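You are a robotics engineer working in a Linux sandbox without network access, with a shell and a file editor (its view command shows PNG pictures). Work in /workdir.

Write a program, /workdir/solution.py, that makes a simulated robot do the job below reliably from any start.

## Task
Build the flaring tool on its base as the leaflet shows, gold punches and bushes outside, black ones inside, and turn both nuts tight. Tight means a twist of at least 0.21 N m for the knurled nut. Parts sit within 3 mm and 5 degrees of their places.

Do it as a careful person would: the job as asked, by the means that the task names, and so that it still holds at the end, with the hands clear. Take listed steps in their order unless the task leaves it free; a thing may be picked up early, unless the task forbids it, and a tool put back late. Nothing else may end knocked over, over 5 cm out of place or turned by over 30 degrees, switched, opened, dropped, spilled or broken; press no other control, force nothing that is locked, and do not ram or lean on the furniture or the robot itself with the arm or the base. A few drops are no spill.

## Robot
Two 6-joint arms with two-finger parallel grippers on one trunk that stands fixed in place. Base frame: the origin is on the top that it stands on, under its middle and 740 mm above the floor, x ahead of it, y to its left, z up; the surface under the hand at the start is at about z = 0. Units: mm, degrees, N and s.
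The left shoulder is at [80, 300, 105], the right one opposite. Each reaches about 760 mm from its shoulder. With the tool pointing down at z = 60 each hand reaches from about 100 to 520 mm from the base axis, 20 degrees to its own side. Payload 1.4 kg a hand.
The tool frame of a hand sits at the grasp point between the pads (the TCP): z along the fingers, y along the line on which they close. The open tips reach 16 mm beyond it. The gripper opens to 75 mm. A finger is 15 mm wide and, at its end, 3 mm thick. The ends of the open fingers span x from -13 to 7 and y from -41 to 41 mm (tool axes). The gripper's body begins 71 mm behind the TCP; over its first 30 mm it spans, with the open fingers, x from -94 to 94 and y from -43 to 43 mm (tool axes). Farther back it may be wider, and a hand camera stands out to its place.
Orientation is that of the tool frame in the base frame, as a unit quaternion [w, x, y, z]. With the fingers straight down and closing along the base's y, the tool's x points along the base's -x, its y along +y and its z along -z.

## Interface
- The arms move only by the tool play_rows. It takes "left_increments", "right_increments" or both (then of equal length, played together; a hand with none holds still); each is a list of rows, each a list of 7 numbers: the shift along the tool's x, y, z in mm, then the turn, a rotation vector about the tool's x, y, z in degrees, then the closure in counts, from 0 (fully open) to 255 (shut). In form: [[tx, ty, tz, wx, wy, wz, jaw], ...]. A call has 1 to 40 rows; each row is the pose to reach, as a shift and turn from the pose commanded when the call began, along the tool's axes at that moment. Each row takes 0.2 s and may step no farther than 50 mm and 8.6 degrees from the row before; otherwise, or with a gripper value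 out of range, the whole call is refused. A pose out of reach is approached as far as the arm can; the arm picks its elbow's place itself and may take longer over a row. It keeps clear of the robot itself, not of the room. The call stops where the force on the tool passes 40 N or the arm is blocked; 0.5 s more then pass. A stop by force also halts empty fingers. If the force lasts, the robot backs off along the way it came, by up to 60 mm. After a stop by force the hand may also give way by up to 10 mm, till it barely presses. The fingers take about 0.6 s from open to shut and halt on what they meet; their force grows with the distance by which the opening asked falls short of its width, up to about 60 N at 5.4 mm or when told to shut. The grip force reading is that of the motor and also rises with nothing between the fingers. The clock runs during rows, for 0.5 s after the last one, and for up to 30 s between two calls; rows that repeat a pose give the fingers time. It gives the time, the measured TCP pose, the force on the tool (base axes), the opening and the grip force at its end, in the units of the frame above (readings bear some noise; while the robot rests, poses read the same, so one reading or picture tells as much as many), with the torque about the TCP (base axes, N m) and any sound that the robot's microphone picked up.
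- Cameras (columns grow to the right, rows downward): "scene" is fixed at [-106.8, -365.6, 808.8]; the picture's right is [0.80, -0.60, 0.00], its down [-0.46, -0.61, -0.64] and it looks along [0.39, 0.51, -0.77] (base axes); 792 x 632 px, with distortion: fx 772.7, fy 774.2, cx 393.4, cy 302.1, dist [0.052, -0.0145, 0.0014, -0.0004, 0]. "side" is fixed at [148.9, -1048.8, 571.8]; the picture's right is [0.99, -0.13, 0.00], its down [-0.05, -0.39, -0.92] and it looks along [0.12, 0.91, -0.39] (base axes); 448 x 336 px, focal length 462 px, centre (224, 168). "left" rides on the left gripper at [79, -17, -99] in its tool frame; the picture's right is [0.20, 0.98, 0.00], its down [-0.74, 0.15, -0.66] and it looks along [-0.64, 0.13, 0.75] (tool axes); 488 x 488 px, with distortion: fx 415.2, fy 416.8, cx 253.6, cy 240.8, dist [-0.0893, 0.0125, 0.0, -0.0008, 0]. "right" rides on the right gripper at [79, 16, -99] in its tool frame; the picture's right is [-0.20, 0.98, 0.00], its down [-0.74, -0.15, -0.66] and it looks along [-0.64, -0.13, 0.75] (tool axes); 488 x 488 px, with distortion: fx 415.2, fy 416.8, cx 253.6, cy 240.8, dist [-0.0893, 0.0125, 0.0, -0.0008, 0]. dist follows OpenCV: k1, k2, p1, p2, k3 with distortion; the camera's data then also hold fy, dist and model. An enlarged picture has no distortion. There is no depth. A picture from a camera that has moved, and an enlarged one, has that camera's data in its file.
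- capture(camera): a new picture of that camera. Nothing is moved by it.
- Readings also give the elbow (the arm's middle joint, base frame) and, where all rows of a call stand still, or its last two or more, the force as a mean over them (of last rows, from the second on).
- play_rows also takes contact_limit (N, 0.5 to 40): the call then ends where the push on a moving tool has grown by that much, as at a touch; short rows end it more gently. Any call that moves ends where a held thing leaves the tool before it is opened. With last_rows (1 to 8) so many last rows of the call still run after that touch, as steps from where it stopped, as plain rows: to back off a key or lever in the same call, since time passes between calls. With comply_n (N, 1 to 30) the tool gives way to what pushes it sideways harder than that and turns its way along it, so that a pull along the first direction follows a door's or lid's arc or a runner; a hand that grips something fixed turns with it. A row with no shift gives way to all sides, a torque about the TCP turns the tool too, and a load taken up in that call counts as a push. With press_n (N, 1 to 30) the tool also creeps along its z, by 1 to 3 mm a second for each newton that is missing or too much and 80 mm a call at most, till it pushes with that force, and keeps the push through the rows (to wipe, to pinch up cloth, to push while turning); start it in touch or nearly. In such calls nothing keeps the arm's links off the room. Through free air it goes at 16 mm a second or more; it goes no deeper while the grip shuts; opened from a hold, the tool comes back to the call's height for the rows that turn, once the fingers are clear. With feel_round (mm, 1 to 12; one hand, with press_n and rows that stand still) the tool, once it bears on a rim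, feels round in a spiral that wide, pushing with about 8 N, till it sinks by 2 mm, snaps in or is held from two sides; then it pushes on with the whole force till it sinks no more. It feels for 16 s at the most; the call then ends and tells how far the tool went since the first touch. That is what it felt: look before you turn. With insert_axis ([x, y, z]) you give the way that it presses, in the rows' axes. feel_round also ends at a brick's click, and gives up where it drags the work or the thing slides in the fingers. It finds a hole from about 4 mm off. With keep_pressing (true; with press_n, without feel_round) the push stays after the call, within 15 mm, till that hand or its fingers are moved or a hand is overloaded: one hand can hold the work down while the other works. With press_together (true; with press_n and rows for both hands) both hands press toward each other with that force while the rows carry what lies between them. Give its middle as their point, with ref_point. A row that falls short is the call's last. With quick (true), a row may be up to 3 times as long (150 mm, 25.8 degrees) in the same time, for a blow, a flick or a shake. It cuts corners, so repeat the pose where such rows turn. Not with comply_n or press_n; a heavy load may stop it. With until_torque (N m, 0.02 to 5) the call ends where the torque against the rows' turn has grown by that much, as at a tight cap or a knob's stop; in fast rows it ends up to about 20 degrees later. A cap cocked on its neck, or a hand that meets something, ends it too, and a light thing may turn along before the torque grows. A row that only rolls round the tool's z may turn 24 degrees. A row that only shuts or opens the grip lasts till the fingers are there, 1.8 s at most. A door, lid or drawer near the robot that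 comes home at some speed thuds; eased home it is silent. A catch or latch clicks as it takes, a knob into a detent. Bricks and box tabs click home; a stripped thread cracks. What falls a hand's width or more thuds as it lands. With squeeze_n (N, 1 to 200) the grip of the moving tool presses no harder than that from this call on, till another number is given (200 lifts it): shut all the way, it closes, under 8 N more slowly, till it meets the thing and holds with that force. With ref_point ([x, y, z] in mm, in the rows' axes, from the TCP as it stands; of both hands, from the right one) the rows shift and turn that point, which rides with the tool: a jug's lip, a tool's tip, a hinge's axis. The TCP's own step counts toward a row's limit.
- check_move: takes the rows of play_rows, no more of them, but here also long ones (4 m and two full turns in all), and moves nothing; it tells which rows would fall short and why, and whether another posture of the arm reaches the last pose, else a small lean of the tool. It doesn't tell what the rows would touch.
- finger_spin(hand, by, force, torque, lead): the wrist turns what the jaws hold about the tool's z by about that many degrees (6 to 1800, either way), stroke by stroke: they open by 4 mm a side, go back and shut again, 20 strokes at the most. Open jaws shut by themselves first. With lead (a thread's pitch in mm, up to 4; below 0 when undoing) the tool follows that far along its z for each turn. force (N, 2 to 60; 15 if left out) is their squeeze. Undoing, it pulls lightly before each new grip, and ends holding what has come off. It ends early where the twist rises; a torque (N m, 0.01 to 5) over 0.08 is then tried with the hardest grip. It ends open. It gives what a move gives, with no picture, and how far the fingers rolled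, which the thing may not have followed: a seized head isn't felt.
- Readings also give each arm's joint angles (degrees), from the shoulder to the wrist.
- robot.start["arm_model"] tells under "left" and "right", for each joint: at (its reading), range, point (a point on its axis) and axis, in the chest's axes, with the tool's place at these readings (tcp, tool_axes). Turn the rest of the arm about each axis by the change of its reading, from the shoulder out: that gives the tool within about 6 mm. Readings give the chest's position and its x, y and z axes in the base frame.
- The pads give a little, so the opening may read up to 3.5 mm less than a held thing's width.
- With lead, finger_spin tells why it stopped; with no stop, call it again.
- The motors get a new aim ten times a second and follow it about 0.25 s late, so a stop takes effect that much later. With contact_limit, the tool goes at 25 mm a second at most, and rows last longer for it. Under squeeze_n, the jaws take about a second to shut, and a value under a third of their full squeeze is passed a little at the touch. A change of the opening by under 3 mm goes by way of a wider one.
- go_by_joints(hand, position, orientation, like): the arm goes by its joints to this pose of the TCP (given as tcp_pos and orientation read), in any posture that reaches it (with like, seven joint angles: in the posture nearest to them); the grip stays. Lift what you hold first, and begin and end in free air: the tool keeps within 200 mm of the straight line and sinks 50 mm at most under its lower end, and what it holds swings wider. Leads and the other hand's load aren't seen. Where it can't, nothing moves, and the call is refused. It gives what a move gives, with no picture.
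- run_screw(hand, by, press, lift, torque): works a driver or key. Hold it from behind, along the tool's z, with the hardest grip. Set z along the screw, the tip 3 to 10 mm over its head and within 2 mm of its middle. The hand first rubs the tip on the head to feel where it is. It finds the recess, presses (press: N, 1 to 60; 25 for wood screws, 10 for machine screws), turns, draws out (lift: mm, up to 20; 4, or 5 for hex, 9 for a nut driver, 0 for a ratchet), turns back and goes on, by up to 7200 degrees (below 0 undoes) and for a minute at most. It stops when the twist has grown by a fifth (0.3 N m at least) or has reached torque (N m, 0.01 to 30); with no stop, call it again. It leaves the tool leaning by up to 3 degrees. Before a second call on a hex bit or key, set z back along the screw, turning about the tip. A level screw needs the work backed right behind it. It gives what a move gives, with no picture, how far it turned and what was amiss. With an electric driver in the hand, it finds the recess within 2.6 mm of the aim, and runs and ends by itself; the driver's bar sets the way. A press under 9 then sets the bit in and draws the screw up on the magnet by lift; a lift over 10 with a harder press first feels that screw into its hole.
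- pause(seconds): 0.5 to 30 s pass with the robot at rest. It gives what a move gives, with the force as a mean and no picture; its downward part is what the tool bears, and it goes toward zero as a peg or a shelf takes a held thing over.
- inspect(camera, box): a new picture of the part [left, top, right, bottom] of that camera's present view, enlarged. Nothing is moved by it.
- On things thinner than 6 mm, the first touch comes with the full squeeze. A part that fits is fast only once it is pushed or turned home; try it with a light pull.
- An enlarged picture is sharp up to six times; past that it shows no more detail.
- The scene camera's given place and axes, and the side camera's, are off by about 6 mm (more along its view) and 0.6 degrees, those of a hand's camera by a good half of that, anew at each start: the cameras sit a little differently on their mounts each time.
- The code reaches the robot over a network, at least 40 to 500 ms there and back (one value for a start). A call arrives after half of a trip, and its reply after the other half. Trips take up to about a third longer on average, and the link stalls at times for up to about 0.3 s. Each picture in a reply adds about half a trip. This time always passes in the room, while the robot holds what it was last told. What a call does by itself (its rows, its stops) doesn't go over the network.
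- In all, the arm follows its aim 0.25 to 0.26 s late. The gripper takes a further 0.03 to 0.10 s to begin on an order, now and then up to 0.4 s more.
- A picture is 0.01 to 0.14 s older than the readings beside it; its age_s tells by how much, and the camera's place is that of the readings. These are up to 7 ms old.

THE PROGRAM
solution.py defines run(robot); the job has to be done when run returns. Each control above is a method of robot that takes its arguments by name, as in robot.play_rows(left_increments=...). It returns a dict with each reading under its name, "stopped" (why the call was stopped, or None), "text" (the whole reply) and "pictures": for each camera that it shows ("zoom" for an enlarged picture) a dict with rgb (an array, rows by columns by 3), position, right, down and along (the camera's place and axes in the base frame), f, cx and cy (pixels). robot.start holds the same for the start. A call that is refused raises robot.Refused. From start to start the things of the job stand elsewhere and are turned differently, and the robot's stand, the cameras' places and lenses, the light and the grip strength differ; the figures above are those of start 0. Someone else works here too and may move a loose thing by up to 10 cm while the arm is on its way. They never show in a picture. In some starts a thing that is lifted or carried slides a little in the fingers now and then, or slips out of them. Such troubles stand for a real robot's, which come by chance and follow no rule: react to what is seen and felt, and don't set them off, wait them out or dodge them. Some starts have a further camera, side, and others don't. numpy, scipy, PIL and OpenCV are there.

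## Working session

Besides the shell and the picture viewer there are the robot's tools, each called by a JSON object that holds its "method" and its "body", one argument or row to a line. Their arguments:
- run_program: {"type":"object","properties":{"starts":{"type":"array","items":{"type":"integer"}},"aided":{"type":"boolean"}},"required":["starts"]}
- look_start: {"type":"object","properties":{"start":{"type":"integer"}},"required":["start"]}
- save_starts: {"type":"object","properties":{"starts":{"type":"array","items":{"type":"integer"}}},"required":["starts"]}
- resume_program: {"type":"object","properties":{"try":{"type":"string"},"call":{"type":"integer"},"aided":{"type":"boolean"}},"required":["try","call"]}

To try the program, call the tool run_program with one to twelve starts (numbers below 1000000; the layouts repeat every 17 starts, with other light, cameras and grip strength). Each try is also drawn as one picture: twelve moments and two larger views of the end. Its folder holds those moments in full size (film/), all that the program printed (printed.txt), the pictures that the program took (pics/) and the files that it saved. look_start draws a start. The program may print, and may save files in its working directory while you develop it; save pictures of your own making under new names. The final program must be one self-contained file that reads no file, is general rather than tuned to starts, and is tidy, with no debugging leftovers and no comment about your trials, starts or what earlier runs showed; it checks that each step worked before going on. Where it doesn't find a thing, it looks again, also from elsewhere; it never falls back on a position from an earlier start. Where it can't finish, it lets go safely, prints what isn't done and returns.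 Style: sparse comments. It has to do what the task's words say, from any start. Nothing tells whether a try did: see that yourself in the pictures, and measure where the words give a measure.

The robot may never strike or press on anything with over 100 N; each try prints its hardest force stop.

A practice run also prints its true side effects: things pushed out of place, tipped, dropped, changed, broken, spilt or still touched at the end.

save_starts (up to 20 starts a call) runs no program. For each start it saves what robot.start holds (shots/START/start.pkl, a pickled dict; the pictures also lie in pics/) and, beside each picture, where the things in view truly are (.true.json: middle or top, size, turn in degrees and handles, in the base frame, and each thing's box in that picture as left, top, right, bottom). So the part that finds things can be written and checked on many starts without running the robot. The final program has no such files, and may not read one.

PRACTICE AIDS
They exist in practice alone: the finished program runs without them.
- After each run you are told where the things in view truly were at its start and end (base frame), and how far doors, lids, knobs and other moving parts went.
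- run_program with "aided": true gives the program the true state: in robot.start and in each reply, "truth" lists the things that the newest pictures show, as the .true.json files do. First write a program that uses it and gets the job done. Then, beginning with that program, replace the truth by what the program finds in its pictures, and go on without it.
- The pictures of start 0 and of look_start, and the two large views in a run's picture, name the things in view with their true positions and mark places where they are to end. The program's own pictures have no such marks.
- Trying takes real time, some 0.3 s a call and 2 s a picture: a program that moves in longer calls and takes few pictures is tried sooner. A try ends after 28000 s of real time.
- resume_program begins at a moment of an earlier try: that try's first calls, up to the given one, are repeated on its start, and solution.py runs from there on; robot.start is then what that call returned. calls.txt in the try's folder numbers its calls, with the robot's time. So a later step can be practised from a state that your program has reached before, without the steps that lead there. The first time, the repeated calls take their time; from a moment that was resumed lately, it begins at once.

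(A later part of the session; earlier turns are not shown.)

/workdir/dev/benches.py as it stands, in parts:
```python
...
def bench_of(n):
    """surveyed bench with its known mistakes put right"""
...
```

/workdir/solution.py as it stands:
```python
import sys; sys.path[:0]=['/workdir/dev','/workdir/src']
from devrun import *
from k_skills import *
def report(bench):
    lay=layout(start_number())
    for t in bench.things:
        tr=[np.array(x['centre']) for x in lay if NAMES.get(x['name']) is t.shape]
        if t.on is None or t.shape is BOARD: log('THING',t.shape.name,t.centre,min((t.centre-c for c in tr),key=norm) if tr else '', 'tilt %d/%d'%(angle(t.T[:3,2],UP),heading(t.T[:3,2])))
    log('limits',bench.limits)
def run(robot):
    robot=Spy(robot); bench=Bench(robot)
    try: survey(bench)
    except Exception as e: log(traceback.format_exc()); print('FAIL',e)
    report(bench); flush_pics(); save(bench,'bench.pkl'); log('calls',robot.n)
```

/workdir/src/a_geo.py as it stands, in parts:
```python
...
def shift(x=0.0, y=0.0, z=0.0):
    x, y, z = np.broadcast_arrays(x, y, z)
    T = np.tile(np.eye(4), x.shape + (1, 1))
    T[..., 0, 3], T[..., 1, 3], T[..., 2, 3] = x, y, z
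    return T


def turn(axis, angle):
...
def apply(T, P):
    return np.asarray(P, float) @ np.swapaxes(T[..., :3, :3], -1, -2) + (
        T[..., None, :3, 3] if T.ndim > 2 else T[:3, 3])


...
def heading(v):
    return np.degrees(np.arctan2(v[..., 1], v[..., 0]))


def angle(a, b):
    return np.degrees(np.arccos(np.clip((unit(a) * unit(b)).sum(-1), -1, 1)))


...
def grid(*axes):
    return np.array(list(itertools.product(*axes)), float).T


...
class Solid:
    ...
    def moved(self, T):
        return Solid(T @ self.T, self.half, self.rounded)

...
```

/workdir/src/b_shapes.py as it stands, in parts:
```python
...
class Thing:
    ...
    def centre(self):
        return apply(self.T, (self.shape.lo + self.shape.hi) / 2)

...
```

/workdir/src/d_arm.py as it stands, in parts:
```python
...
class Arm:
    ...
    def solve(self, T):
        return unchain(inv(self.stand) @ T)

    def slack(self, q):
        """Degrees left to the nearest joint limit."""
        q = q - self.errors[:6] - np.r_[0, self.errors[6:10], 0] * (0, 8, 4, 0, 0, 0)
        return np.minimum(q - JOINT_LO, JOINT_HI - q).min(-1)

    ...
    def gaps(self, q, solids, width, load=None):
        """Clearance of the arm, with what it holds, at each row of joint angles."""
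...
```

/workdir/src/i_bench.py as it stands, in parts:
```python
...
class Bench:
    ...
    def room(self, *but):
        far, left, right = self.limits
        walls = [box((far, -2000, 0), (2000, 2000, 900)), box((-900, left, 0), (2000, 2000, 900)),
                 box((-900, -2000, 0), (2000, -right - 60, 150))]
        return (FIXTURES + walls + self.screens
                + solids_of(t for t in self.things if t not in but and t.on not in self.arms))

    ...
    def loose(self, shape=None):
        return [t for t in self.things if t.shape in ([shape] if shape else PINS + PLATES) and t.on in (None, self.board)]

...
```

```bash
cd /workdir; cat > /tmp/t.py <<'E'
import sys; sys.path[:0]=['/workdir/dev']
from benches import *
import k_skills,h_plan
lean, depth = grid(np.arange(-140, 141, 5), (13,))
for n,xy in ((2,(644,451)),(7,(138,376)),(8,(657,207)),(10,(527,442)),(14,(618,353)),(16,(648,432)),(5,(595,444)),(12,(593,256))):
    b=bench_of(n); t=min(b.loose(),key=lambda t:norm(t.centre[:2]-xy)); arm=b.arms[0]
    G = shift(z=depth) @ turn(1, lean) @ DOWN @ shift(0, 0, -t.shape.grip)
    print(n,xy)
    for mis in (0,-20,20):
        T=shift(*apply(t.T,(0,0,35)))@turn(2,mis)@shift(*-apply(t.T,(0,0,35)))@t.T
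        P=T @ turn(2, heading(T[2, :2]) + (np.arange(-40, 41, 4) + [[0], [180]]).ravel())
        tool=(P@inv(G)[:,None]).reshape(-1,4,4); q=arm.solve(tool); ok=arm.slack(q)>1.5
        roll=abs(90-angle(tool[:,:3,1],UP)); tilt=angle(tool[:,:3,2],-UP); ok&=tilt<60
        tool,q,roll,tilt=tool[ok],q[ok],roll[ok],tilt[ok]
        up=arm.slack(arm.solve(shift(z=50)@tool))>1.5; back=arm.slack(arm.solve(tool@shift(z=-55)))>1.5
        g=arm.gaps(arm.solve(shift(z=4)@tool),[s.moved(shift(z=4)) for s in b.room(t)],20); g0=arm.gaps(arm.solve(shift(z=4)@tool),[],20)
        f=lambda m:'%d(roll>=%.0f)'%(m.sum(),roll[m].min() if m.any() else -1)
        print('   mis',mis,'ik',f(q[:,0]<999),'up',f(up),'back',f(back),'selfok',f(g0>.5),'free',f(g>.5),'free&up',f(up&(g>.5)),'free&back',f(back&(g>.5)), 'maxg',g.max().round(1))
E
python /tmp/t.py
```

```text
2 (644, 451)
   mis 0 ik 81(roll>=0) up 68(roll>=0) back 81(roll>=0) selfok 25(roll>=0) free 0(roll>=-1) free&up 0(roll>=-1) free&back 0(roll>=-1) maxg 0.2
   mis -20 ik 91(roll>=0) up 78(roll>=0) back 91(roll>=0) selfok 33(roll>=0) free 11(roll>=8) free&up 7(roll>=8) free&back 11(roll>=8) maxg 3.4
   mis 20 ik 78(roll>=4) up 68(roll>=4) back 78(roll>=4) selfok 19(roll>=8) free 0(roll>=-1) free&up 0(roll>=-1) free&back 0(roll>=-1) maxg 0.3
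7 (138, 376)
   mis 0 ik 394(roll>=0) up 264(roll>=0) back 232(roll>=0) selfok 21(roll>=20) free 21(roll>=20) free&up 20(roll>=20) free&back 20(roll>=20) maxg 2.3
   mis -20 ik 448(roll>=0) up 282(roll>=0) back 247(roll>=0) selfok 40(roll>=12) free 40(roll>=12) free&up 32(roll>=12) free&back 32(roll>=12) maxg 3.7
   mis 20 ik 366(roll>=0) up 263(roll>=0) back 227(roll>=0) selfok 0(roll>=-1) free 0(roll>=-1) free&up 0(roll>=-1) free&back 0(roll>=-1) maxg -0.3
8 (657, 207)
   mis 0 ik 194(roll>=0) up 171(roll>=0) back 189(roll>=0) selfok 60(roll>=4) free 57(roll>=4) free&up 42(roll>=8) free&back 55(roll>=4) maxg 4.2
   mis -20 ik 186(roll>=20) up 151(roll>=24) back 176(roll>=20) selfok 61(roll>=20) free 53(roll>=20) free&up 34(roll>=24) free&back 51(roll>=20) maxg 3.2
   mis 20 ik 104(roll>=0) up 89(roll>=0) back 104(roll>=0) selfok 39(roll>=0) free 37(roll>=0) free&up 26(roll>=0) free&back 37(roll>=0) maxg 4.8
10 (527, 442)
   mis 0 ik 452(roll>=0) up 397(roll>=0) back 371(roll>=0) selfok 262(roll>=0) free 3(roll>=0) free&up 0(roll>=-1) free&back 0(roll>=-1) maxg 2.3
   mis -20 ik 431(roll>=0) up 372(roll>=4) back 343(roll>=4) selfok 264(roll>=0) free 4(roll>=0) free&up 0(roll>=-1) free&back 0(roll>=-1) maxg 3.4
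   mis 20 ik 319(roll>=0) up 293(roll>=0) back 285(roll>=0) selfok 169(roll>=0) free 10(roll>=0) free&up 2(roll>=4) free&back 2(roll>=4) maxg 4.5
14 (618, 353)
   mis 0 ik 315(roll>=0) up 279(roll>=0) back 277(roll>=0) selfok 156(roll>=0) free 48(roll>=8) free&up 39(roll>=12) free&back 41(roll>=12) maxg 4.7
   mis -20 ik 163(roll>=0) up 145(roll>=0) back 157(roll>=0) selfok 79(roll>=0) free 32(roll>=8) free&up 25(roll>=12) free&back 30(roll>=8) maxg 4.3
   mis 20 ik 295(roll>=12) up 254(roll>=16) back 255(roll>=12) selfok 149(roll>=12) free 46(roll>=12) free&up 38(roll>=16) free&back 42(roll>=16) maxg 3.9
16 (648, 432)
   mis 0 ik 211(roll>=0) up 181(roll>=0) back 199(roll>=4) selfok 75(roll>=8) free 73(roll>=8) free&up 52(roll>=12) free&back 69(roll>=8) maxg 4.1
   mis -20 ik 189(roll>=20) up 152(roll>=24) back 178(roll>=20) selfok 62(roll>=20) free 50(roll>=20) free&up 34(roll>=24) free&back 49(roll>=20) maxg 3.3
   mis 20 ik 104(roll>=0) up 91(roll>=0) back 104(roll>=0) selfok 40(roll>=0) free 13(roll>=0) free&up 4(roll>=12) free&back 13(roll>=0) maxg 4.3
5 (595, 444)
   mis 0 ik 321(roll>=0) up 282(roll>=0) back 277(roll>=4) selfok 141(roll>=0) free 141(roll>=0) free&up 113(roll>=4) free&back 118(roll>=4) maxg 5.8
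   mis -20 ik 295(roll>=12) up 254(roll>=16) back 261(roll>=12) selfok 130(roll>=12) free 130(roll>=12) free&up 97(roll>=16) free&back 116(roll>=12) maxg 4.8
   mis 20 ik 199(roll>=0) up 176(roll>=0) back 185(roll>=0) selfok 76(roll>=0) free 76(roll>=0) free&up 57(roll>=0) free&back 67(roll>=0) maxg 5.5
12 (593, 256)
   mis 0 ik 185(roll>=0) up 168(roll>=0) back 177(roll>=0) selfok 100(roll>=0) free 16(roll>=0) free&up 12(roll>=0) free&back 14(roll>=0) maxg 4.2
   mis -20 ik 209(roll>=0) up 191(roll>=0) back 197(roll>=0) selfok 101(roll>=0) free 63(roll>=0) free&up 57(roll>=0) free&back 60(roll>=0) maxg 5.9
   mis 20 ik 187(roll>=0) up 172(roll>=0) back 180(roll>=0) selfok 95(roll>=0) free 9(roll>=4) free&up 3(roll>=4) free&back 7(roll>=4) maxg 3.7
```

```bash
cd /workdir; cat runs/024_start14/solution.py; cat runs/025_start14/solution.py | tail -40; grep -v fit# runs/024_start14/log.txt | cut -c1-170 | head -40
```

```text
import sys; sys.path.insert(0,'/workdir/dev')
from devrun import *
from k_skills import *
def run(robot):
    robot=Spy(robot); robot.n=432
    b=load('/workdir/runs/023_start14/state/432.pkl')
    try:
        arm=b.arms[0]; nut=arm.held; G=shift(z=11)@DOWN@shift(z=-NUT.grip)
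        def st(tag): log(tag,robot.n,arm.pose[:3,3],arm.q,arm.reply['left_contact_force'],arm.reply['left_moment'],arm.width)
        arm.slide(shift(z=-9)@arm.pose,1.5,contact_limit=10); st('down')
        nut.T=arm.pose@arm.grasp; log(nut.T[:3,3])
        centre=nut.T[:3,3].copy()
        yaws=np.arange(0,360,5.0); T=shift(*centre)@turn(2,yaws)@inv(G); q=arm.solve(T); ok=arm.slack(q)>4
        k0=np.argmin(np.where(ok,q[:,5],999)); span=5*(ok.sum()-1); log('span',span,q[k0])
        first=arm.pose
        def arc(T0,c,deg,drop):
            n=int(abs(deg)/4)+1
            return arm.solve(np.array([shift(*c)@shift(z=-drop*f)@turn(2,-deg*f)@shift(*-c)@T0 for f in np.arange(1,n+1)/n]))
        arm.follow(arc(first,centre,190,1.0),hold=0,until_torque=0.4); st('first')
        for k in range(22):
            arm.set_jaws(43)
            now=arm.pose; back=(yaws[k0]-heading((now@G)[:2,0]))%360
            arm.follow(arc(now,centre,-back,0),hold=2)
            view=arm.look_at(nut); view.mask[:]=0
            f=Fit(view,[nut],(1.5,1.5,2,0.5,0.5,0.1),arm.hand_solids(view.tool)+b.room(),search=5); nut.T=f.T; centre=nut.T[:3,3].copy(); log('nut',centre,angle(nut.T[:3,2],UP))
            T0=shift(*centre)@turn(2,yaws[k0])@inv(G)
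            arm.slide(T0,4); arm.settle(T0,1.0,2)
            arm.set_jaws(0,squeeze_n=30); st('grip')
            r=arm.follow(arc(T0,centre,span,1.5*span/360),hold=0,until_torque=0.4); st('turned')
            log('   off',(arm.pose@G)[:3,3]-centre); save(b)
            if r:
                arm.take(robot.pause(seconds=1)); st('pause')
                N=N+1 if 'N' in dir() else 1
                if N>=3: break
    except Exception: log(traceback.format_exc())
    finally: flush_pics()
import sys; sys.path.insert(0,'/workdir/dev')
from devrun import *
from k_skills import *
def run(robot):
    robot=Spy(robot); robot.n=507
    b=load('/workdir/runs/024_start14/state/507.pkl')
    try:
        arm=b.arms[0]; nut=arm.held; G=shift(z=11)@DOWN@shift(z=-NUT.grip); centre=nut.T[:3,3].copy(); arm.lose_track()
        def st(tag): log(tag,robot.n,arm.pose[:3,3],'yaw',heading(arm.pose[:2,0]).round(1),'aim',heading(chain(arm.aim)[-1][:2,0]).round(1),heading(chain(arm.read)[-1][:2,0]).round(1),arm.reply['left_contact_force'],arm.reply['left_moment'],arm.width,arm.reply['left_finger_force'])
        def arc(T0,c,deg,n):
            return [arm.as_read(q) for q in arm.solve(np.array([shift(*c)@turn(2,-deg*f)@shift(*-c)@T0 for f in np.arange(1,n+1)/n]))]
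        for sq in (30,200):
            arm.set_jaws(43); arm.set_jaws(0,squeeze_n=sq); st('grip'); T0=arm.pose; A=arc(T0,centre,20,10)
            for a in A:
                arm.play([a]); st('step')
            arm.look()
    except Exception: log(traceback.format_exc())
    finally: flush_pics()
  81  693    STOP play_rows 433 stopped in row 9 (left hand): the force on the tool changed by as much as was asked; the commanded pose now lies on the row's line, as far
  81  693 down 433 [279.7  95.7 126.7] [-34.6   4.5 100.4  75.3   0.2 -97.8] [0.0, 0.1, -0.9] [0.12, 0.14, -0.02] 31.0
  81  693 [280.2  96.2 110.7]
  81  693 span 235 [ -34.4    4.    99.8   77.1    0.7 -104.4]
 104  699 first 434 [281.4  96.5 125.9] [-50.    9.   95.3  76.5   1.5  76.3] [1.0, -3.6, 4.1] [0.12, -0.03, 0.07] 31.0
 110  706 nut [280.3  96.7 109.7] 0.2106375769906796
 116  712 grip 441 [280.2  96.7 131.4] [ -34.3    4.   100.    77.     0.7 -104.4] [1.9, -2.1, -0.5] [-0.02, 0.06, -0.03] 30.6
 143  719 turned 442 [280.6  96.2 130. ] [-50.    2.7 101.3  76.8   0.9 114.2] [2.2, -2.5, 3.2] [-0.07, -0.07, 0.08] 30.4
 143  719    off [ 0.3 -0.5 -1.2]
 149  728 nut [280.5  96.6 108.8] 0.22908444179418475
 153  731 grip 447 [280.7  96.9 129.8] [ -34.2    4.1  100.2   76.6    0.6 -104. ] [0.1, -0.7, 0.2] [0.04, -0.03, 0.03] 30.6
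 178  739 turned 448 [280.9  96.3 128.9] [-49.9   2.6 101.7  76.4   1.  114.6] [0.4, -1.1, 1.6] [0.03, -0.04, 0.05] 30.4
 178  739    off [ 0.3 -0.3 -1.4]
 186  748 nut [280.7  97.  107.8] 0.39839952866235484
 190  751 grip 453 [280.5  96.9 128.4] [ -34.3    4.1  100.5   76.4    0.6 -104.1] [-2.6, 2.7, -0.1] [0.01, -0.01, -0.01] 30.9
 218  758 turned 454 [280.3  96.3 127.6] [-49.9   2.5 102.1  76.1   1.1 114.7] [-1.0, -0.6, -0.9] [0.02, -0.08, 0.03] 30.9
 218  758    off [-0.5 -0.7 -1.7]
 224  767 nut [280.1  96.2 106.8] 0.356416221861181
 227  771 grip 460 [280.2  96.3 128.8] [ -34.4    4.1  100.5   76.4    0.7 -104.3] [-3.1, 1.4, -0.2] [-0.1, -0.08, 0.03] 31.0
 253  778 turned 461 [280.7  96.  127.3] [-50.1   2.7 102.   76.1   0.8 114.3] [1.9, -2.8, 2.8] [-0.19, -0.06, 0.05] 31.0
 253  778    off [ 0.6 -0.2 -1. ]
 259  787 nut [280.2  96.1 105.9] 0.4788880417735922
 262  790 grip 466 [280.   96.1 127.2] [ -34.4    4.1  100.8   76.     0.7 -104.2] [0.2, -1.0, -0.8] [0.08, 0.02, 0.03] 31.0
 286  797 turned 467 [281.2  96.2 126.1] [-50.1   2.8 102.2  75.8   0.7 114.4] [0.5, -3.2, 2.7] [-0.1, -0.11, 0.07] 31.0
 286  797    off [ 1.   0.1 -1.3]
 292  806 nut [279.9  96.2 104.9] 0.410690581974139
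 294  809 grip 472 [280.2  95.7 125.9] [ -34.4    4.   101.3   75.5    0.8 -104.4] [-0.9, -0.2, -0.3] [0.07, 0.1, 0.0] 30.7
 321  816 turned 473 [281.6  96.3 125. ] [-50.    2.6 102.7  75.3   0.7 114.6] [-3.6, 3.4, -0.1] [-0.22, -0.24, 0.06] 30.6
 321  816    off [ 1.7  0.1 -1.5]
 327  825 nut [280.7  97.1 103.9] 0.28958399984201777
 330  828 grip 478 [280.6  96.9 124.9] [ -34.2    3.9  101.6   75.3    0.8 -104. ] [-1.0, 0.3, 0.4] [-0.02, -0.05, 0.01] 30.6
 357  835 turned 479 [280.7  96.5 124. ] [-49.9   2.5 103.   75.2   1.  114.7] [0.6, -2.9, 2.2] [-0.15, 0.0, 0.06] 30.6
 357  835    off [-0.1 -0.7 -1.4]
 364  844 nut [280.2  96.3 103.2] 0.4464645422503009
 368  848 grip 485 [279.9  95.8 125. ] [ -34.5    4.   101.4   75.4    0.7 -104.3] [0.0, -0.1, 1.5] [-0.05, -0.01, 0.05] 30.9
 395  856 turned 486 [280.8  96.  124. ] [-50.    2.7 102.7  75.3   0.8 114.4] [1.9, -2.5, 1.5] [-0.21, -0.1, 0.11] 30.7
 395  856    off [ 0.6 -0.2 -0.7]
 401  864 nut [280.   96.2 102.2] 0.6130221776441632
 404  867 grip 491 [280.3  96.2 123.1] [ -34.4    4.1  101.7   75.1    0.7 -104.3] [-0.3, 0.3, -0.9] [0.01, -0.04, 0.01] 31.0
 420  872    STOP play_rows 492 stopped in row 17 (left hand): the torque grew by the amount asked; the commanded pose is now the measured one
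```

```bash
cd /workdir; ls; wc -l src/*.py dev/*.py
```

```text
benches
dev
pics
runs
shots
solution.py
src
start0
tools
viz
   145 src/a_geo.py
   128 src/b_shapes.py
   217 src/c_vision.py
   300 src/d_arm.py
    70 src/e_paths.py
    86 src/f_calib.py
   223 src/g_find.py
    83 src/h_plan.py
   130 src/i_bench.py
   192 src/j_survey.py
   160 src/k_skills.py
    40 dev/arm0.py
    24 dev/benches.py
    50 dev/common.py
    71 dev/devrun.py
    14 dev/draw.py
   115 dev/edge0.py
    19 dev/kin0.py
    15 dev/mkviews.py
    25 dev/mock.py
    26 dev/sol_skills.py
    14 dev/sol_survey.py
    35 dev/t_cal.py
    41 dev/t_find.py
    21 dev/truth.py
  2244 total
```

```bash
cd /workdir; cat src/a_geo.py src/b_shapes.py
```

```text
import copy
import functools
import itertools

import cv2
import numpy as np
from numpy.linalg import inv, norm
from scipy.spatial.transform import Rotation


# ---------------------------------------------------------------- geometry (mm, degrees)

def shift(x=0.0, y=0.0, z=0.0):
    x, y, z = np.broadcast_arrays(x, y, z)
    T = np.tile(np.eye(4), x.shape + (1, 1))
    T[..., 0, 3], T[..., 1, 3], T[..., 2, 3] = x, y, z
    return T


def turn(axis, angle):
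    a = np.radians(angle)
    i, j = (axis + 1) % 3, (axis + 2) % 3
    T = np.tile(np.eye(4), np.shape(a) + (1, 1))
    T[..., i, i] = T[..., j, j] = np.cos(a)
    T[..., j, i], T[..., i, j] = np.sin(a), -np.sin(a)
    return T


def frame(R, p):
    T = np.eye(4)
    T[:3, :3], T[:3, 3] = R, p
    return T


def flat(x, y, z, yaw):
    return shift(x, y, z) @ turn(2, yaw)


def from_twist(v):
    return frame(Rotation.from_rotvec(v[3:], degrees=True).as_matrix(), v[:3])


def twist(T):
    return np.concatenate([T[..., :3, 3], Rotation.from_matrix(T[..., :3, :3]).as_rotvec(degrees=True)], -1)


def apply(T, P):
    return np.asarray(P, float) @ np.swapaxes(T[..., :3, :3], -1, -2) + (
        T[..., None, :3, 3] if T.ndim > 2 else T[:3, 3])


def unit(v):
    return v / np.maximum(norm(v, axis=-1, keepdims=True), 1e-12)


def heading(v):
    return np.degrees(np.arctan2(v[..., 1], v[..., 0]))


def angle(a, b):
    return np.degrees(np.arccos(np.clip((unit(a) * unit(b)).sum(-1), -1, 1)))


def wrap(a, period=360):
    return (a + period / 2) % period - period / 2


def grid(*axes):
    return np.array(list(itertools.product(*axes)), float).T


def along(a, b):
    """A frame midway between two points whose z runs from the first to the second."""
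    z = unit(b - a)
    x = unit(np.cross(z, np.eye(3)[np.argmin(abs(z))]))
    return frame(np.stack([x, np.cross(z, x), z], 1), (a + b) / 2)


UP = np.array([0.0, 0.0, 1.0])
DOWN = turn(1, 180)


class Solid:
    """A box, or a cylinder about its z axis."""

    def __init__(self, T, half, rounded=False):
        self.T, self.half, self.rounded = T, np.array(half, float), rounded
        self.extent = abs(T[:3, :3]) @ self.half

    def moved(self, T):
        return Solid(T @ self.T, self.half, self.rounded)

    def local(self, P):
        return (P - self.T[:3, 3]) @ self.T[:3, :3]

    def distance(self, P):
        L = self.local(P)
        d = abs(L) - self.half
        if self.rounded:
            d = np.stack([np.hypot(L[..., 0], L[..., 1]) - self.half[0], d[..., 2]], -1)
        return norm(np.maximum(d, 0), axis=-1) + np.minimum(d.max(-1), 0)

    def blocks(self, P, eye, shrink=0.0):
        o = self.local(P)
        d = self.local(eye) - o
        d = np.where(abs(d) < 1e-9, 1e-9, d)
        half = self.half - shrink
        a, b = (-half - o) / d, (half - o) / d
        near, far = np.minimum(a, b).max(-1), np.maximum(a, b).min(-1)
        if self.rounded:
            dd = (d[..., :2] ** 2).sum(-1)
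            mid = -(o[..., :2] * d[..., :2]).sum(-1) / dd
            w = np.sqrt(np.maximum(mid ** 2 - ((o[..., :2] ** 2).sum(-1) - half[0] ** 2) / dd, 0))
            near, far = np.maximum(near, mid - w), np.minimum(far, mid + w)
        return np.maximum(near, 0) < np.minimum(far, 1)

    def corners(self):
        if self.rounded:
            a, z = grid(np.arange(16) * np.pi / 8, (-1, 1))
            return apply(self.T, np.stack([np.cos(a), np.sin(a), z], 1) * self.half)
        return apply(self.T, grid((-1, 1), (-1, 1), (-1, 1)).T * self.half)


def box(lo, hi):
    lo, hi = np.array(lo, float), np.array(hi, float)
    return Solid(shift(*(lo + hi) / 2), (hi - lo) / 2)


def rod(a, b, r):
    a, b = np.array(a, float), np.array(b, float)
    return Solid(along(a, b), (r, r, norm(b - a) / 2), True)


def clearance(P, radii, solids, cap=12.0):
    """Least gap between each set of spheres P[i] and the solids or the table."""
    gap = np.minimum((P[..., 2] - radii).min(-1), cap)
    reach = radii.max() + cap
    lo, hi = P.min(1) - reach, P.max(1) + reach
    for s in solids:
        c = s.T[:3, 3]
        rows = np.flatnonzero(((c + s.extent > lo) & (c - s.extent < hi)).all(1) & (gap > -1))
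        if len(rows):
            i, j = np.nonzero(P[rows, :, 2] < c[2] + s.extent[2] + radii + cap)
            np.minimum.at(gap, rows[i], s.distance(P[rows[i], j]) - radii[j])
    return gap
from a_geo import *


# ---------------------------------------------------------------- the parts

class Shape:
    """Boxes, turned bodies (x, y, profile of radius and height), holes (x, y, z, radius, chamfer), printed lines."""

    def __init__(self, name, colour, boxes=(), turned=(), holes=(), lines=(), pitch=0.25):
        self.name, self.colour, self.pitch, self.holes = name, colour, pitch, holes
        self.solids = [box(lo, hi) for lo, hi in boxes]
        self.barrels = []
        edges = []
        for lo, hi in boxes:
            for k, si, sj in itertools.product(range(3), (0, 1), (0, 1)):
                i, j = (k + 1) % 3, (k + 2) % 3
                t = np.arange(lo[k] + 1, hi[k] - 1, pitch)
                P = np.zeros((len(t), 3))
                P[:, k], P[:, i], P[:, j] = t, (lo, hi)[si][i], (lo, hi)[sj][j]
                e = np.eye(3)
                edges.append(np.stack(np.broadcast_arrays(P, e[k], e[i] * (2 * si - 1), e[j] * (2 * sj - 1)), 1))
        for x, y, profile in turned:
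            p = np.array(profile, float)
            d = unit(np.diff(p, axis=0))
            for k in range(1, len(p) - 1):
                if d[k - 1, 0] * d[k, 1] > d[k - 1, 1] * d[k, 0]:
                    edges.append(self.circle(x, y, *p[k], (d[k - 1, 1], -d[k - 1, 0]), (d[k, 1], -d[k, 0])))
                else:
                    edges.append(self.circle(x, y, *p[k], *[(1, 0)] * 2))
            for k in range(1, len(p) - 2):
                (r, z0), (r1, z1) = p[k], p[k + 1]
                if r == r1 and z1 - z0 > 2:
                    self.barrels.append((x, y, r, z0, z1))
                    self.solids.append(rod((x, y, p[k - 1, 1]), (x, y, p[k + 2, 1]), r))
        for x, y, z, r, chamfer in holes:
            edges.append(self.circle(x, y, r + chamfer, z, (0, 1), (0, 1)))
            if chamfer:
                edges.append(self.circle(x, y, r, z - chamfer, (-0.6, 0.8), (-0.6, 0.8)))
        for a, b in np.array(lines, float):
            P = np.linspace(a, b, int(norm(b - a) / pitch))
            edges.append(np.stack(np.broadcast_arrays(P, unit(b - a), UP, UP), 1))
        self.edges = np.concatenate(edges)
        self.hull = np.concatenate([s.corners() for s in self.solids])
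        self.lo, self.hi = self.hull.min(0), self.hull.max(0)
        self.round, self.width = not boxes, 2 * self.hi[1]

    def circle(self, x, y, r, z, *normals):
        a = np.arange(0, 2 * np.pi, self.pitch / r)
        e = np.stack([np.cos(a), np.sin(a), 0 * a], 1)
        return np.stack([e * r + (x, y, z), np.cross(UP, e)] + [e * u + UP * v for u, v in normals], 1)

    def outline(self, eye, spacing):
        """Points and tangents of the edges that face an eye."""
        E = self.edges[::max(1, round(spacing / self.pitch))]
        sight = unit(eye - E[:, 0])
        E = E[((E[:, 2:] * sight[:, None]).sum(-1) > 0.03).any(1)]
        P, tangent = [E[:, 0]], [E[:, 1]]
        for x, y, r, z0, z1 in self.barrels:
            far, z = np.hypot(eye[0] - x, eye[1] - y), np.arange(z0 + 0.5, z1 - 0.3, spacing)
            for a in np.arctan2(eye[1] - y, eye[0] - x) + np.arccos(min(r / far, 1)) * np.array([-1, 1]):
                P.append(np.stack(np.broadcast_arrays(x + r * np.cos(a), y + r * np.sin(a), z), 1))
                tangent.append(np.tile(UP, (len(z), 1)))
        return np.concatenate(P), np.concatenate(tangent)


def pin(name, colour, side, grip, bore=(), shank=0):
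    """A turned part; side lists radius and height from the bottom up, grip is where the jaws take it."""
    top = side[-1][1]
    shape = Shape(name, colour, turned=[(0, 0, [(0, 0)] + side + [(0, top)])], holes=[(0, 0, top, *bore)] if bore else [])
    shape.grip, shape.shank = grip, shank
    shape.spheres = np.c_[shape.hull[::2] * (0.95, 0.95, 1), np.full(len(shape.hull) // 2, 1.5)]
    return shape


def plate(name, colour, size, holes, turned=()):
    x, y, z = size
    shape = Shape(name, colour, [((-x / 2, -y / 2, 0), (x / 2, y / 2, z))], turned,
                  [(s * u, 0, z, r, 0.9) for u, r in holes for s in (-1, 1)], pitch=0.5)
    shape.grip = z / 2
    shape.spheres = grid(np.linspace(3 - x / 2, x / 2 - 3, int(x / 10)), np.linspace(3 - y / 2, y / 2 - 3, 5),
                         [4.5], [5]).T
    return shape


POST, PIN, OUTER, INNER, POST_TOP = 80, 50, 33, 11, 117
BASE = plate("base", "black", (200, 90, 22), [(PIN, 5.15)],
             [(s * POST, 0, [(0, 22), (7, 22), (7, 97), (5, 98.8), (5, 114.5), (4, POST_TOP), (0, POST_TOP)])
              for s in (-1, 1)])
DIE_PLATE = plate("die plate", "steel", (120, 40, 14), [(PIN, 5.15), (OUTER, 5.15), (INNER, 5.15)])
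PUNCH_PLATE = plate("punch plate", "red", (196, 44, 14), [(POST, 7.3), (OUTER, 4.15), (INNER, 4.15)])
BACKING_PLATE = plate("backing plate", "steel", (196, 44, 8), [(POST, 7.3)])
DOWEL = pin("dowel", "steel", [(3.85, 0), (5, 1.15), (5, 38.85), (3.85, 40)], 32, shank=16)
COLLAR = pin("collar", "gold", [(14, 0), (14, 9.5), (13.5, 10)], 5.5, (7.25, 0.9))
SPRING = pin("spring", "blue", [(12.5, 0), (12.5, 2.2), (12, 2.2), (12, 35.8), (12.5, 35.8), (12.5, 38)], 27, (7.5, 0))
NUT = pin("nut", "black", [(10.4, 0), (10.4, 5), (15.6, 5), (15.6, 16)], 10.5, (5.2, 0.9))
BUSH = {c: pin(c + " bush", c, [(4.2, 0), (5, 0.8), (5, 13), (7, 13), (7, 22.2), (6.2, 23)], 18.5, (1.3, 0), 13)
        for c in ("gold", "black")}
PUNCH = {c: pin(c + " punch", c, [(0.5, 0), (1.5, 1.9), (1.5, 12.3), (2.6, 12.3), (4, 13.5), (4, 30), (6, 30),
                                  (6, 39.2), (5.2, 40)], 35, shank=30) for c in ("gold", "black")}
PLATES = [DIE_PLATE, PUNCH_PLATE, BACKING_PLATE]
PINS = [DOWEL, COLLAR, SPRING, NUT, *BUSH.values(), *PUNCH.values()]
BOARD = Shape("board", "wood", [((-104, -104, 0), (104, 104, 35))], pitch=0.5,
              holes=[(-26, y, 35, 4.2, 0.9) for y in (-78, -26, 26, 78)] + [(26, y, 35, 5.2, 0.9) for y in (-78, 78)])
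BOARD_STOCK = ([(BUSH["gold" if y > 0 else "black"], -78, y, 22) for y in (-78, -26, 26, 78)]
               + [(shape, x, s * y, 35) for shape, x, y in ((COLLAR, 26, 26), (SPRING, 78, 26), (NUT, 78, 78))
                  for s in (-1, 1)])
RACK = Shape("rack", "wood", [((-118, -105, 0), (118, 105, 11))] + [((-118, y - 6, 11), (118, y + 6, 22)) for y in (-25, 25)],
             pitch=0.5)
LEAFLET = Shape("leaflet", "paper", [((0, -209, -2), (298, 209, 0))], pitch=1.0,
                lines=[((8, y, 0), (268, y, 0)) for y in (-199, -100, 0, 100, 199)]
                + [((x, -199, 0), (x, 199, 0)) for x in (8, 95, 182, 268)])
LEAFLET_SLANT = turn(1, -60.5)


class Thing:
    def __init__(self, shape, T, on=None):
        self.shape, self.T, self.on = shape, T, on

    @property
    def centre(self):
        return apply(self.T, (self.shape.lo + self.shape.hi) / 2)

    def solids(self):
        return [s.moved(self.T) for s in self.shape.solids]


def solids_of(things):
    return [s for t in things for s in t.solids()]
```

```bash
cd /workdir; cat src/c_vision.py
```

```text
from b_shapes import *


# ---------------------------------------------------------------- pictures and model fitting

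def camera_pose(picture):
    u, _, vt = np.linalg.svd(np.array([picture["right"], picture["down"], picture["along"]], float).T)
    return frame(u @ vt, picture["position"])


class View:
    def __init__(self, picture, T=None):
        self.T = camera_pose(picture) if T is None else T
        self.f = np.array([picture["f"], picture.get("fy", picture["f"])])
        self.c = np.array([picture["cx"], picture["cy"]])
        self.dist, self.arm = picture.get("dist"), None
        self.rgb = np.asarray(picture["rgb"], np.uint8)
        self.size = np.array(self.rgb.shape[1::-1])
        self.mask = np.zeros(self.rgb.shape[:2], np.uint8)

    @property
    def eye(self):
        return self.T[:3, 3]

    def tone(self):
        return cv2.GaussianBlur(16 * np.sqrt(self.rgb.astype(np.float32) + 8), (0, 0), 0.7)

    def lens(self, x):
        if self.dist is not None:
            k1, k2, p1, p2, k3 = self.dist
            a, b = x[..., 0], x[..., 1]
            r = a * a + b * b
            k = 1 + np.minimum(r, 1.5) * (k1 + np.minimum(r, 1.5) * (k2 + r * k3))
            x = np.stack([a * k + 2 * p1 * a * b + p2 * (r + 2 * a * a),
                          b * k + 2 * p2 * a * b + p1 * (r + 2 * b * b)], -1)
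        return x * self.f + self.c

    def project(self, P):
        X = (P - self.eye) @ self.T[:3, :3]
        return self.lens(np.clip(X[..., :2] / np.maximum(X[..., 2:], 1), -6, 6))

    def ray(self, uv):
        x = (uv - self.c) / self.f
        for _ in range(6):
            x = x - (self.lens(x) - uv) / self.f
        return unit(np.concatenate([x, np.ones_like(x[..., :1])], -1) @ self.T[:3, :3].T)

    def ground(self, uv, z=0.0):
        d = self.ray(uv)
        return self.eye + d * (z - self.eye[2]) / np.minimum(d[..., 2:], -0.02)

    def scale(self, point):
        return self.f[0] / norm(point - self.eye)

    def shows(self, uv, border=3):
        ok = ((uv > border) & (uv < self.size - 1 - border)).all(-1)
        ok[ok] = self.mask[uv[ok, 1].astype(int), uv[ok, 0].astype(int)] == 0
        return ok

    def paint(self, hulls, canvas=None):
        """The silhouette of convex bodies, each given by its corners."""
        canvas = np.zeros_like(self.mask) if canvas is None else canvas
        for H in hulls:
            H = H[(H - self.eye) @ self.T[:3, 2] > 8]
            if len(H) > 2:
                cv2.fillConvexPoly(canvas, cv2.convexHull(np.int32(self.project(H) * 4)), 1, shift=2)
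        return canvas

    def filled(self, other):
        """This view with its masked parts taken from another view of the same camera."""
        out = copy.copy(self)
        out.rgb, out.mask = np.where(self.mask[..., None], other.rgb, self.rgb), self.mask & other.mask
        return out

    def cover(self, things):
        return self.paint([s.corners() for s in solids_of(things)])

    def profiles(self, uv, n, reach):
        s = np.arange(-reach - 1, reach + 1.01, 0.5)
        total = 0
        for side in (-1.5, 0, 1.5):
            at = np.float32(uv[:, None] + s[:, None] * n[:, None] + side * (n[:, None, ::-1] * (1, -1)))
            total = total + cv2.remap(self.tone, at[..., 0], at[..., 1], cv2.INTER_LINEAR,
                                      borderMode=cv2.BORDER_REPLICATE) / 3
        return s[1:-1], np.sqrt(((total[:, 2:] - total[:, :-2]) ** 2).mean(2))

    def edge_peaks(self, uv, n, reach):
        s, g = self.profiles(uv, n, np.ceil(reach) + 1)
        left, mid, right = g[:, :-2], g[:, 1:-1], g[:, 2:]
        peak = (mid >= left) & (mid > right) & (mid > 2)
        offset = s[1:-1] + 0.25 * (left - right) / np.minimum(left - 2 * mid + right, -1e-6)
        return np.where(peak, offset, 0), np.where(peak, mid / (mid + 6), 0)


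def hidden(P, eye, solids, shrink=0.0):
    out = np.zeros(len(P), bool)
    if len(P):
        sight = unit(P - eye)
        axis = unit(sight.mean(0))
        cone = angle(sight, axis).max()
        for s in solids:
            to = s.T[:3, 3] - eye
            if angle(to, axis) < cone + 90 * norm(s.half) / norm(to):
                out |= s.blocks(P, eye, shrink)
    return out


def visible_edges(view, things, others=(), pixels=4.0):
    spacing = pixels / view.scale(things[0].centre)
    P, tangent = [], []
    for t in things:
        p, d = t.shape.outline(apply(inv(t.T), view.eye), spacing)
        P.append(apply(t.T, p))
        tangent.append(d @ t.T[:3, :3].T)
    P, tangent = np.concatenate(P), np.concatenate(tangent)
    ok = view.shows(view.project(P))
    P, tangent = P[ok], tangent[ok]
    ok = ~hidden(P + unit(view.eye - P) * 1.2, view.eye, solids_of(things) + list(others), 0.3)
    P, tangent = P[ok], tangent[ok]
    uv = view.project(P)
    return P, uv, unit(view.project(P + 0.05 * tangent) - uv)[:, ::-1] * (-1, 1)


def balance(n):
    """Each edge's direction bin, and a weight that keeps long straight edges from outvoting the rest."""
    bins = np.round(heading(n) / 22.5).astype(int) % 8
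    weight = (np.bincount(bins, minlength=8)[bins] + 4.0) ** -0.7
    return bins, weight / weight.sum()


def best_shifts(view, uv, n, reach, count):
    """The shifts of the picture, within reach, that lay most of these edges on edges."""
    if not hasattr(view, "fields"):
        tone = cv2.GaussianBlur(view.tone, (0, 0), 1.2)
        gx, gy = cv2.Sobel(tone, -1, 1, 0) / 8, cv2.Sobel(tone, -1, 0, 1) / 8
        xx, xy, yy = (gx * gx).mean(2), (gx * gy).mean(2), (gy * gy).mean(2)
        view.fields = [np.where(view.mask, 0.1, (xx * c * c + 2 * xy * c * s + yy * s * s) ** 2 / (xx + yy + 6) ** 2)
                       .astype(np.float32)
                       for c, s in zip(np.cos(np.arange(8) * np.pi / 8), np.sin(np.arange(8) * np.pi / 8))]
    votes = np.zeros((2 * reach + 1,) * 2, np.float32)
    bins, weight = balance(n)
    for k in np.unique(bins):
        field, total = np.pad(view.fields[k], reach, constant_values=0.1), 0 * votes
        for u, v in np.round(uv[bins == k]).astype(int):
            total += field[v:v + 2 * reach + 1, u:u + 2 * reach + 1]
        votes += total * weight[bins == k][0]
    v, u = np.nonzero(votes >= cv2.dilate(votes, np.ones((7, 7))))
    return [(votes[v[k], u[k]], np.array([u[k], v[k]]) - reach) for k in np.argsort(-votes[v, u])[:count]]


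class Fit:
    """Lays the edges of a rigid group of things on the edges in a view.

    spread is the prior spread (or covariance) of a shift and a turn along the given axes; reach is how
    far (mm) the edges may be off. With search (mm), the best few shifts of some tries are each followed up.
    """

    def __init__(self, view, things, spread, others=(), axes=np.eye(3), reach=2.5, search=0.0, tries=(np.zeros(6),),
                 keep=3):
        self.view, self.things, self.others, self.pivot = view, things, others, frame(axes, things[0].centre)
        C = np.diag(np.square(spread, dtype=float)) if np.ndim(spread) == 1 else spread
        starts = self.coarse(search, tries, C[:3, :3], keep) if search else []
        results = [self.refine(x, inv(C), reach) for x in starts or [np.zeros(6)]]
        self.score, self.support, self.x, self.info, self.uv, self.like = max(
            results, key=lambda r: r[0] - 0.003 * r[2] @ inv(C) @ r[2])
        self.move, self.count, self.covariance = self.moved(self.x), len(self.like), inv(self.info + inv(C))
        self.T = self.move @ things[0].T

    def moved(self, x):
        return self.pivot @ from_twist(x) @ inv(self.pivot)

    def edges(self, x, pixels):
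        D = self.moved(x)
        return visible_edges(self.view, [Thing(t.shape, D @ t.T) for t in self.things], self.others, pixels)

    def coarse(self, search, tries, C, keep):
        view, found, starts = self.view, [], []
        for x in tries:
            P, uv, n = self.edges(x, 5)
            if len(P) > 5:
                centre = P.mean(0)
                J = (view.project(centre + self.pivot[:3, :3].T) - view.project(centre)).T
                gain = C @ J.T @ inv(J @ C @ J.T + 0.01 * np.eye(2))
                found += [(votes, x + np.r_[gain @ d, 0, 0, 0])
                          for votes, d in best_shifts(view, uv, n, int(search * view.scale(centre)) + 1, keep)]
        found.sort(key=lambda f: -f[0])
        for votes, x in found:
            if len(starts) < keep and votes > 0.6 * found[0][0] and all(norm(x - s) > 2 for s in starts):
                starts.append(x)
        return starts

    def refine(self, x, prior, reach):
        view, F = self.view, self.pivot
        scale = view.scale(F[:3, 3])
        for shrink in (1, 0.6, 0.35, 0.15, 0):
            P, uv, n = self.edges(x, 4)
            if not len(P):
                return 0.0, 0.0, x, np.zeros((6, 6)), uv, np.zeros(0)
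            width = max(reach * shrink * scale, 1.3, 0.2 * scale)
            offset, strength = view.edge_peaks(uv, n, width)
            P = apply(inv(F @ from_twist(x)), P)
            at = [(view.project(apply(F @ from_twist(x + d), P)) * n).sum(1) for d in np.eye(7, 6, -1) * 0.01]
            J, first = (np.array(at[1:]) - at[0]).T / 0.01, x
            for _ in range(4):
                error = offset - (J @ (x - first))[:, None]
                like = strength * np.exp(-2 * (error / width) ** 2)
                pick = np.arange(len(P)), like.argmax(1)
                weight = like[pick] / (4 + width ** 2 / 2)
                info = (J.T * weight) @ J
                x = x + np.linalg.solve(info + prior, J.T @ (weight * error[pick]) - prior @ x)
        weight = balance(n)[1]
        return weight @ like[pick], weight @ (like[pick] > 0.15), x, info, uv, like[pick]


def spins(axis, most, step=1.5):
    return [np.r_[0, 0, 0, a * unit(axis)] for a in np.linspace(-most, most, 1 + 2 * int(most / step))]
```

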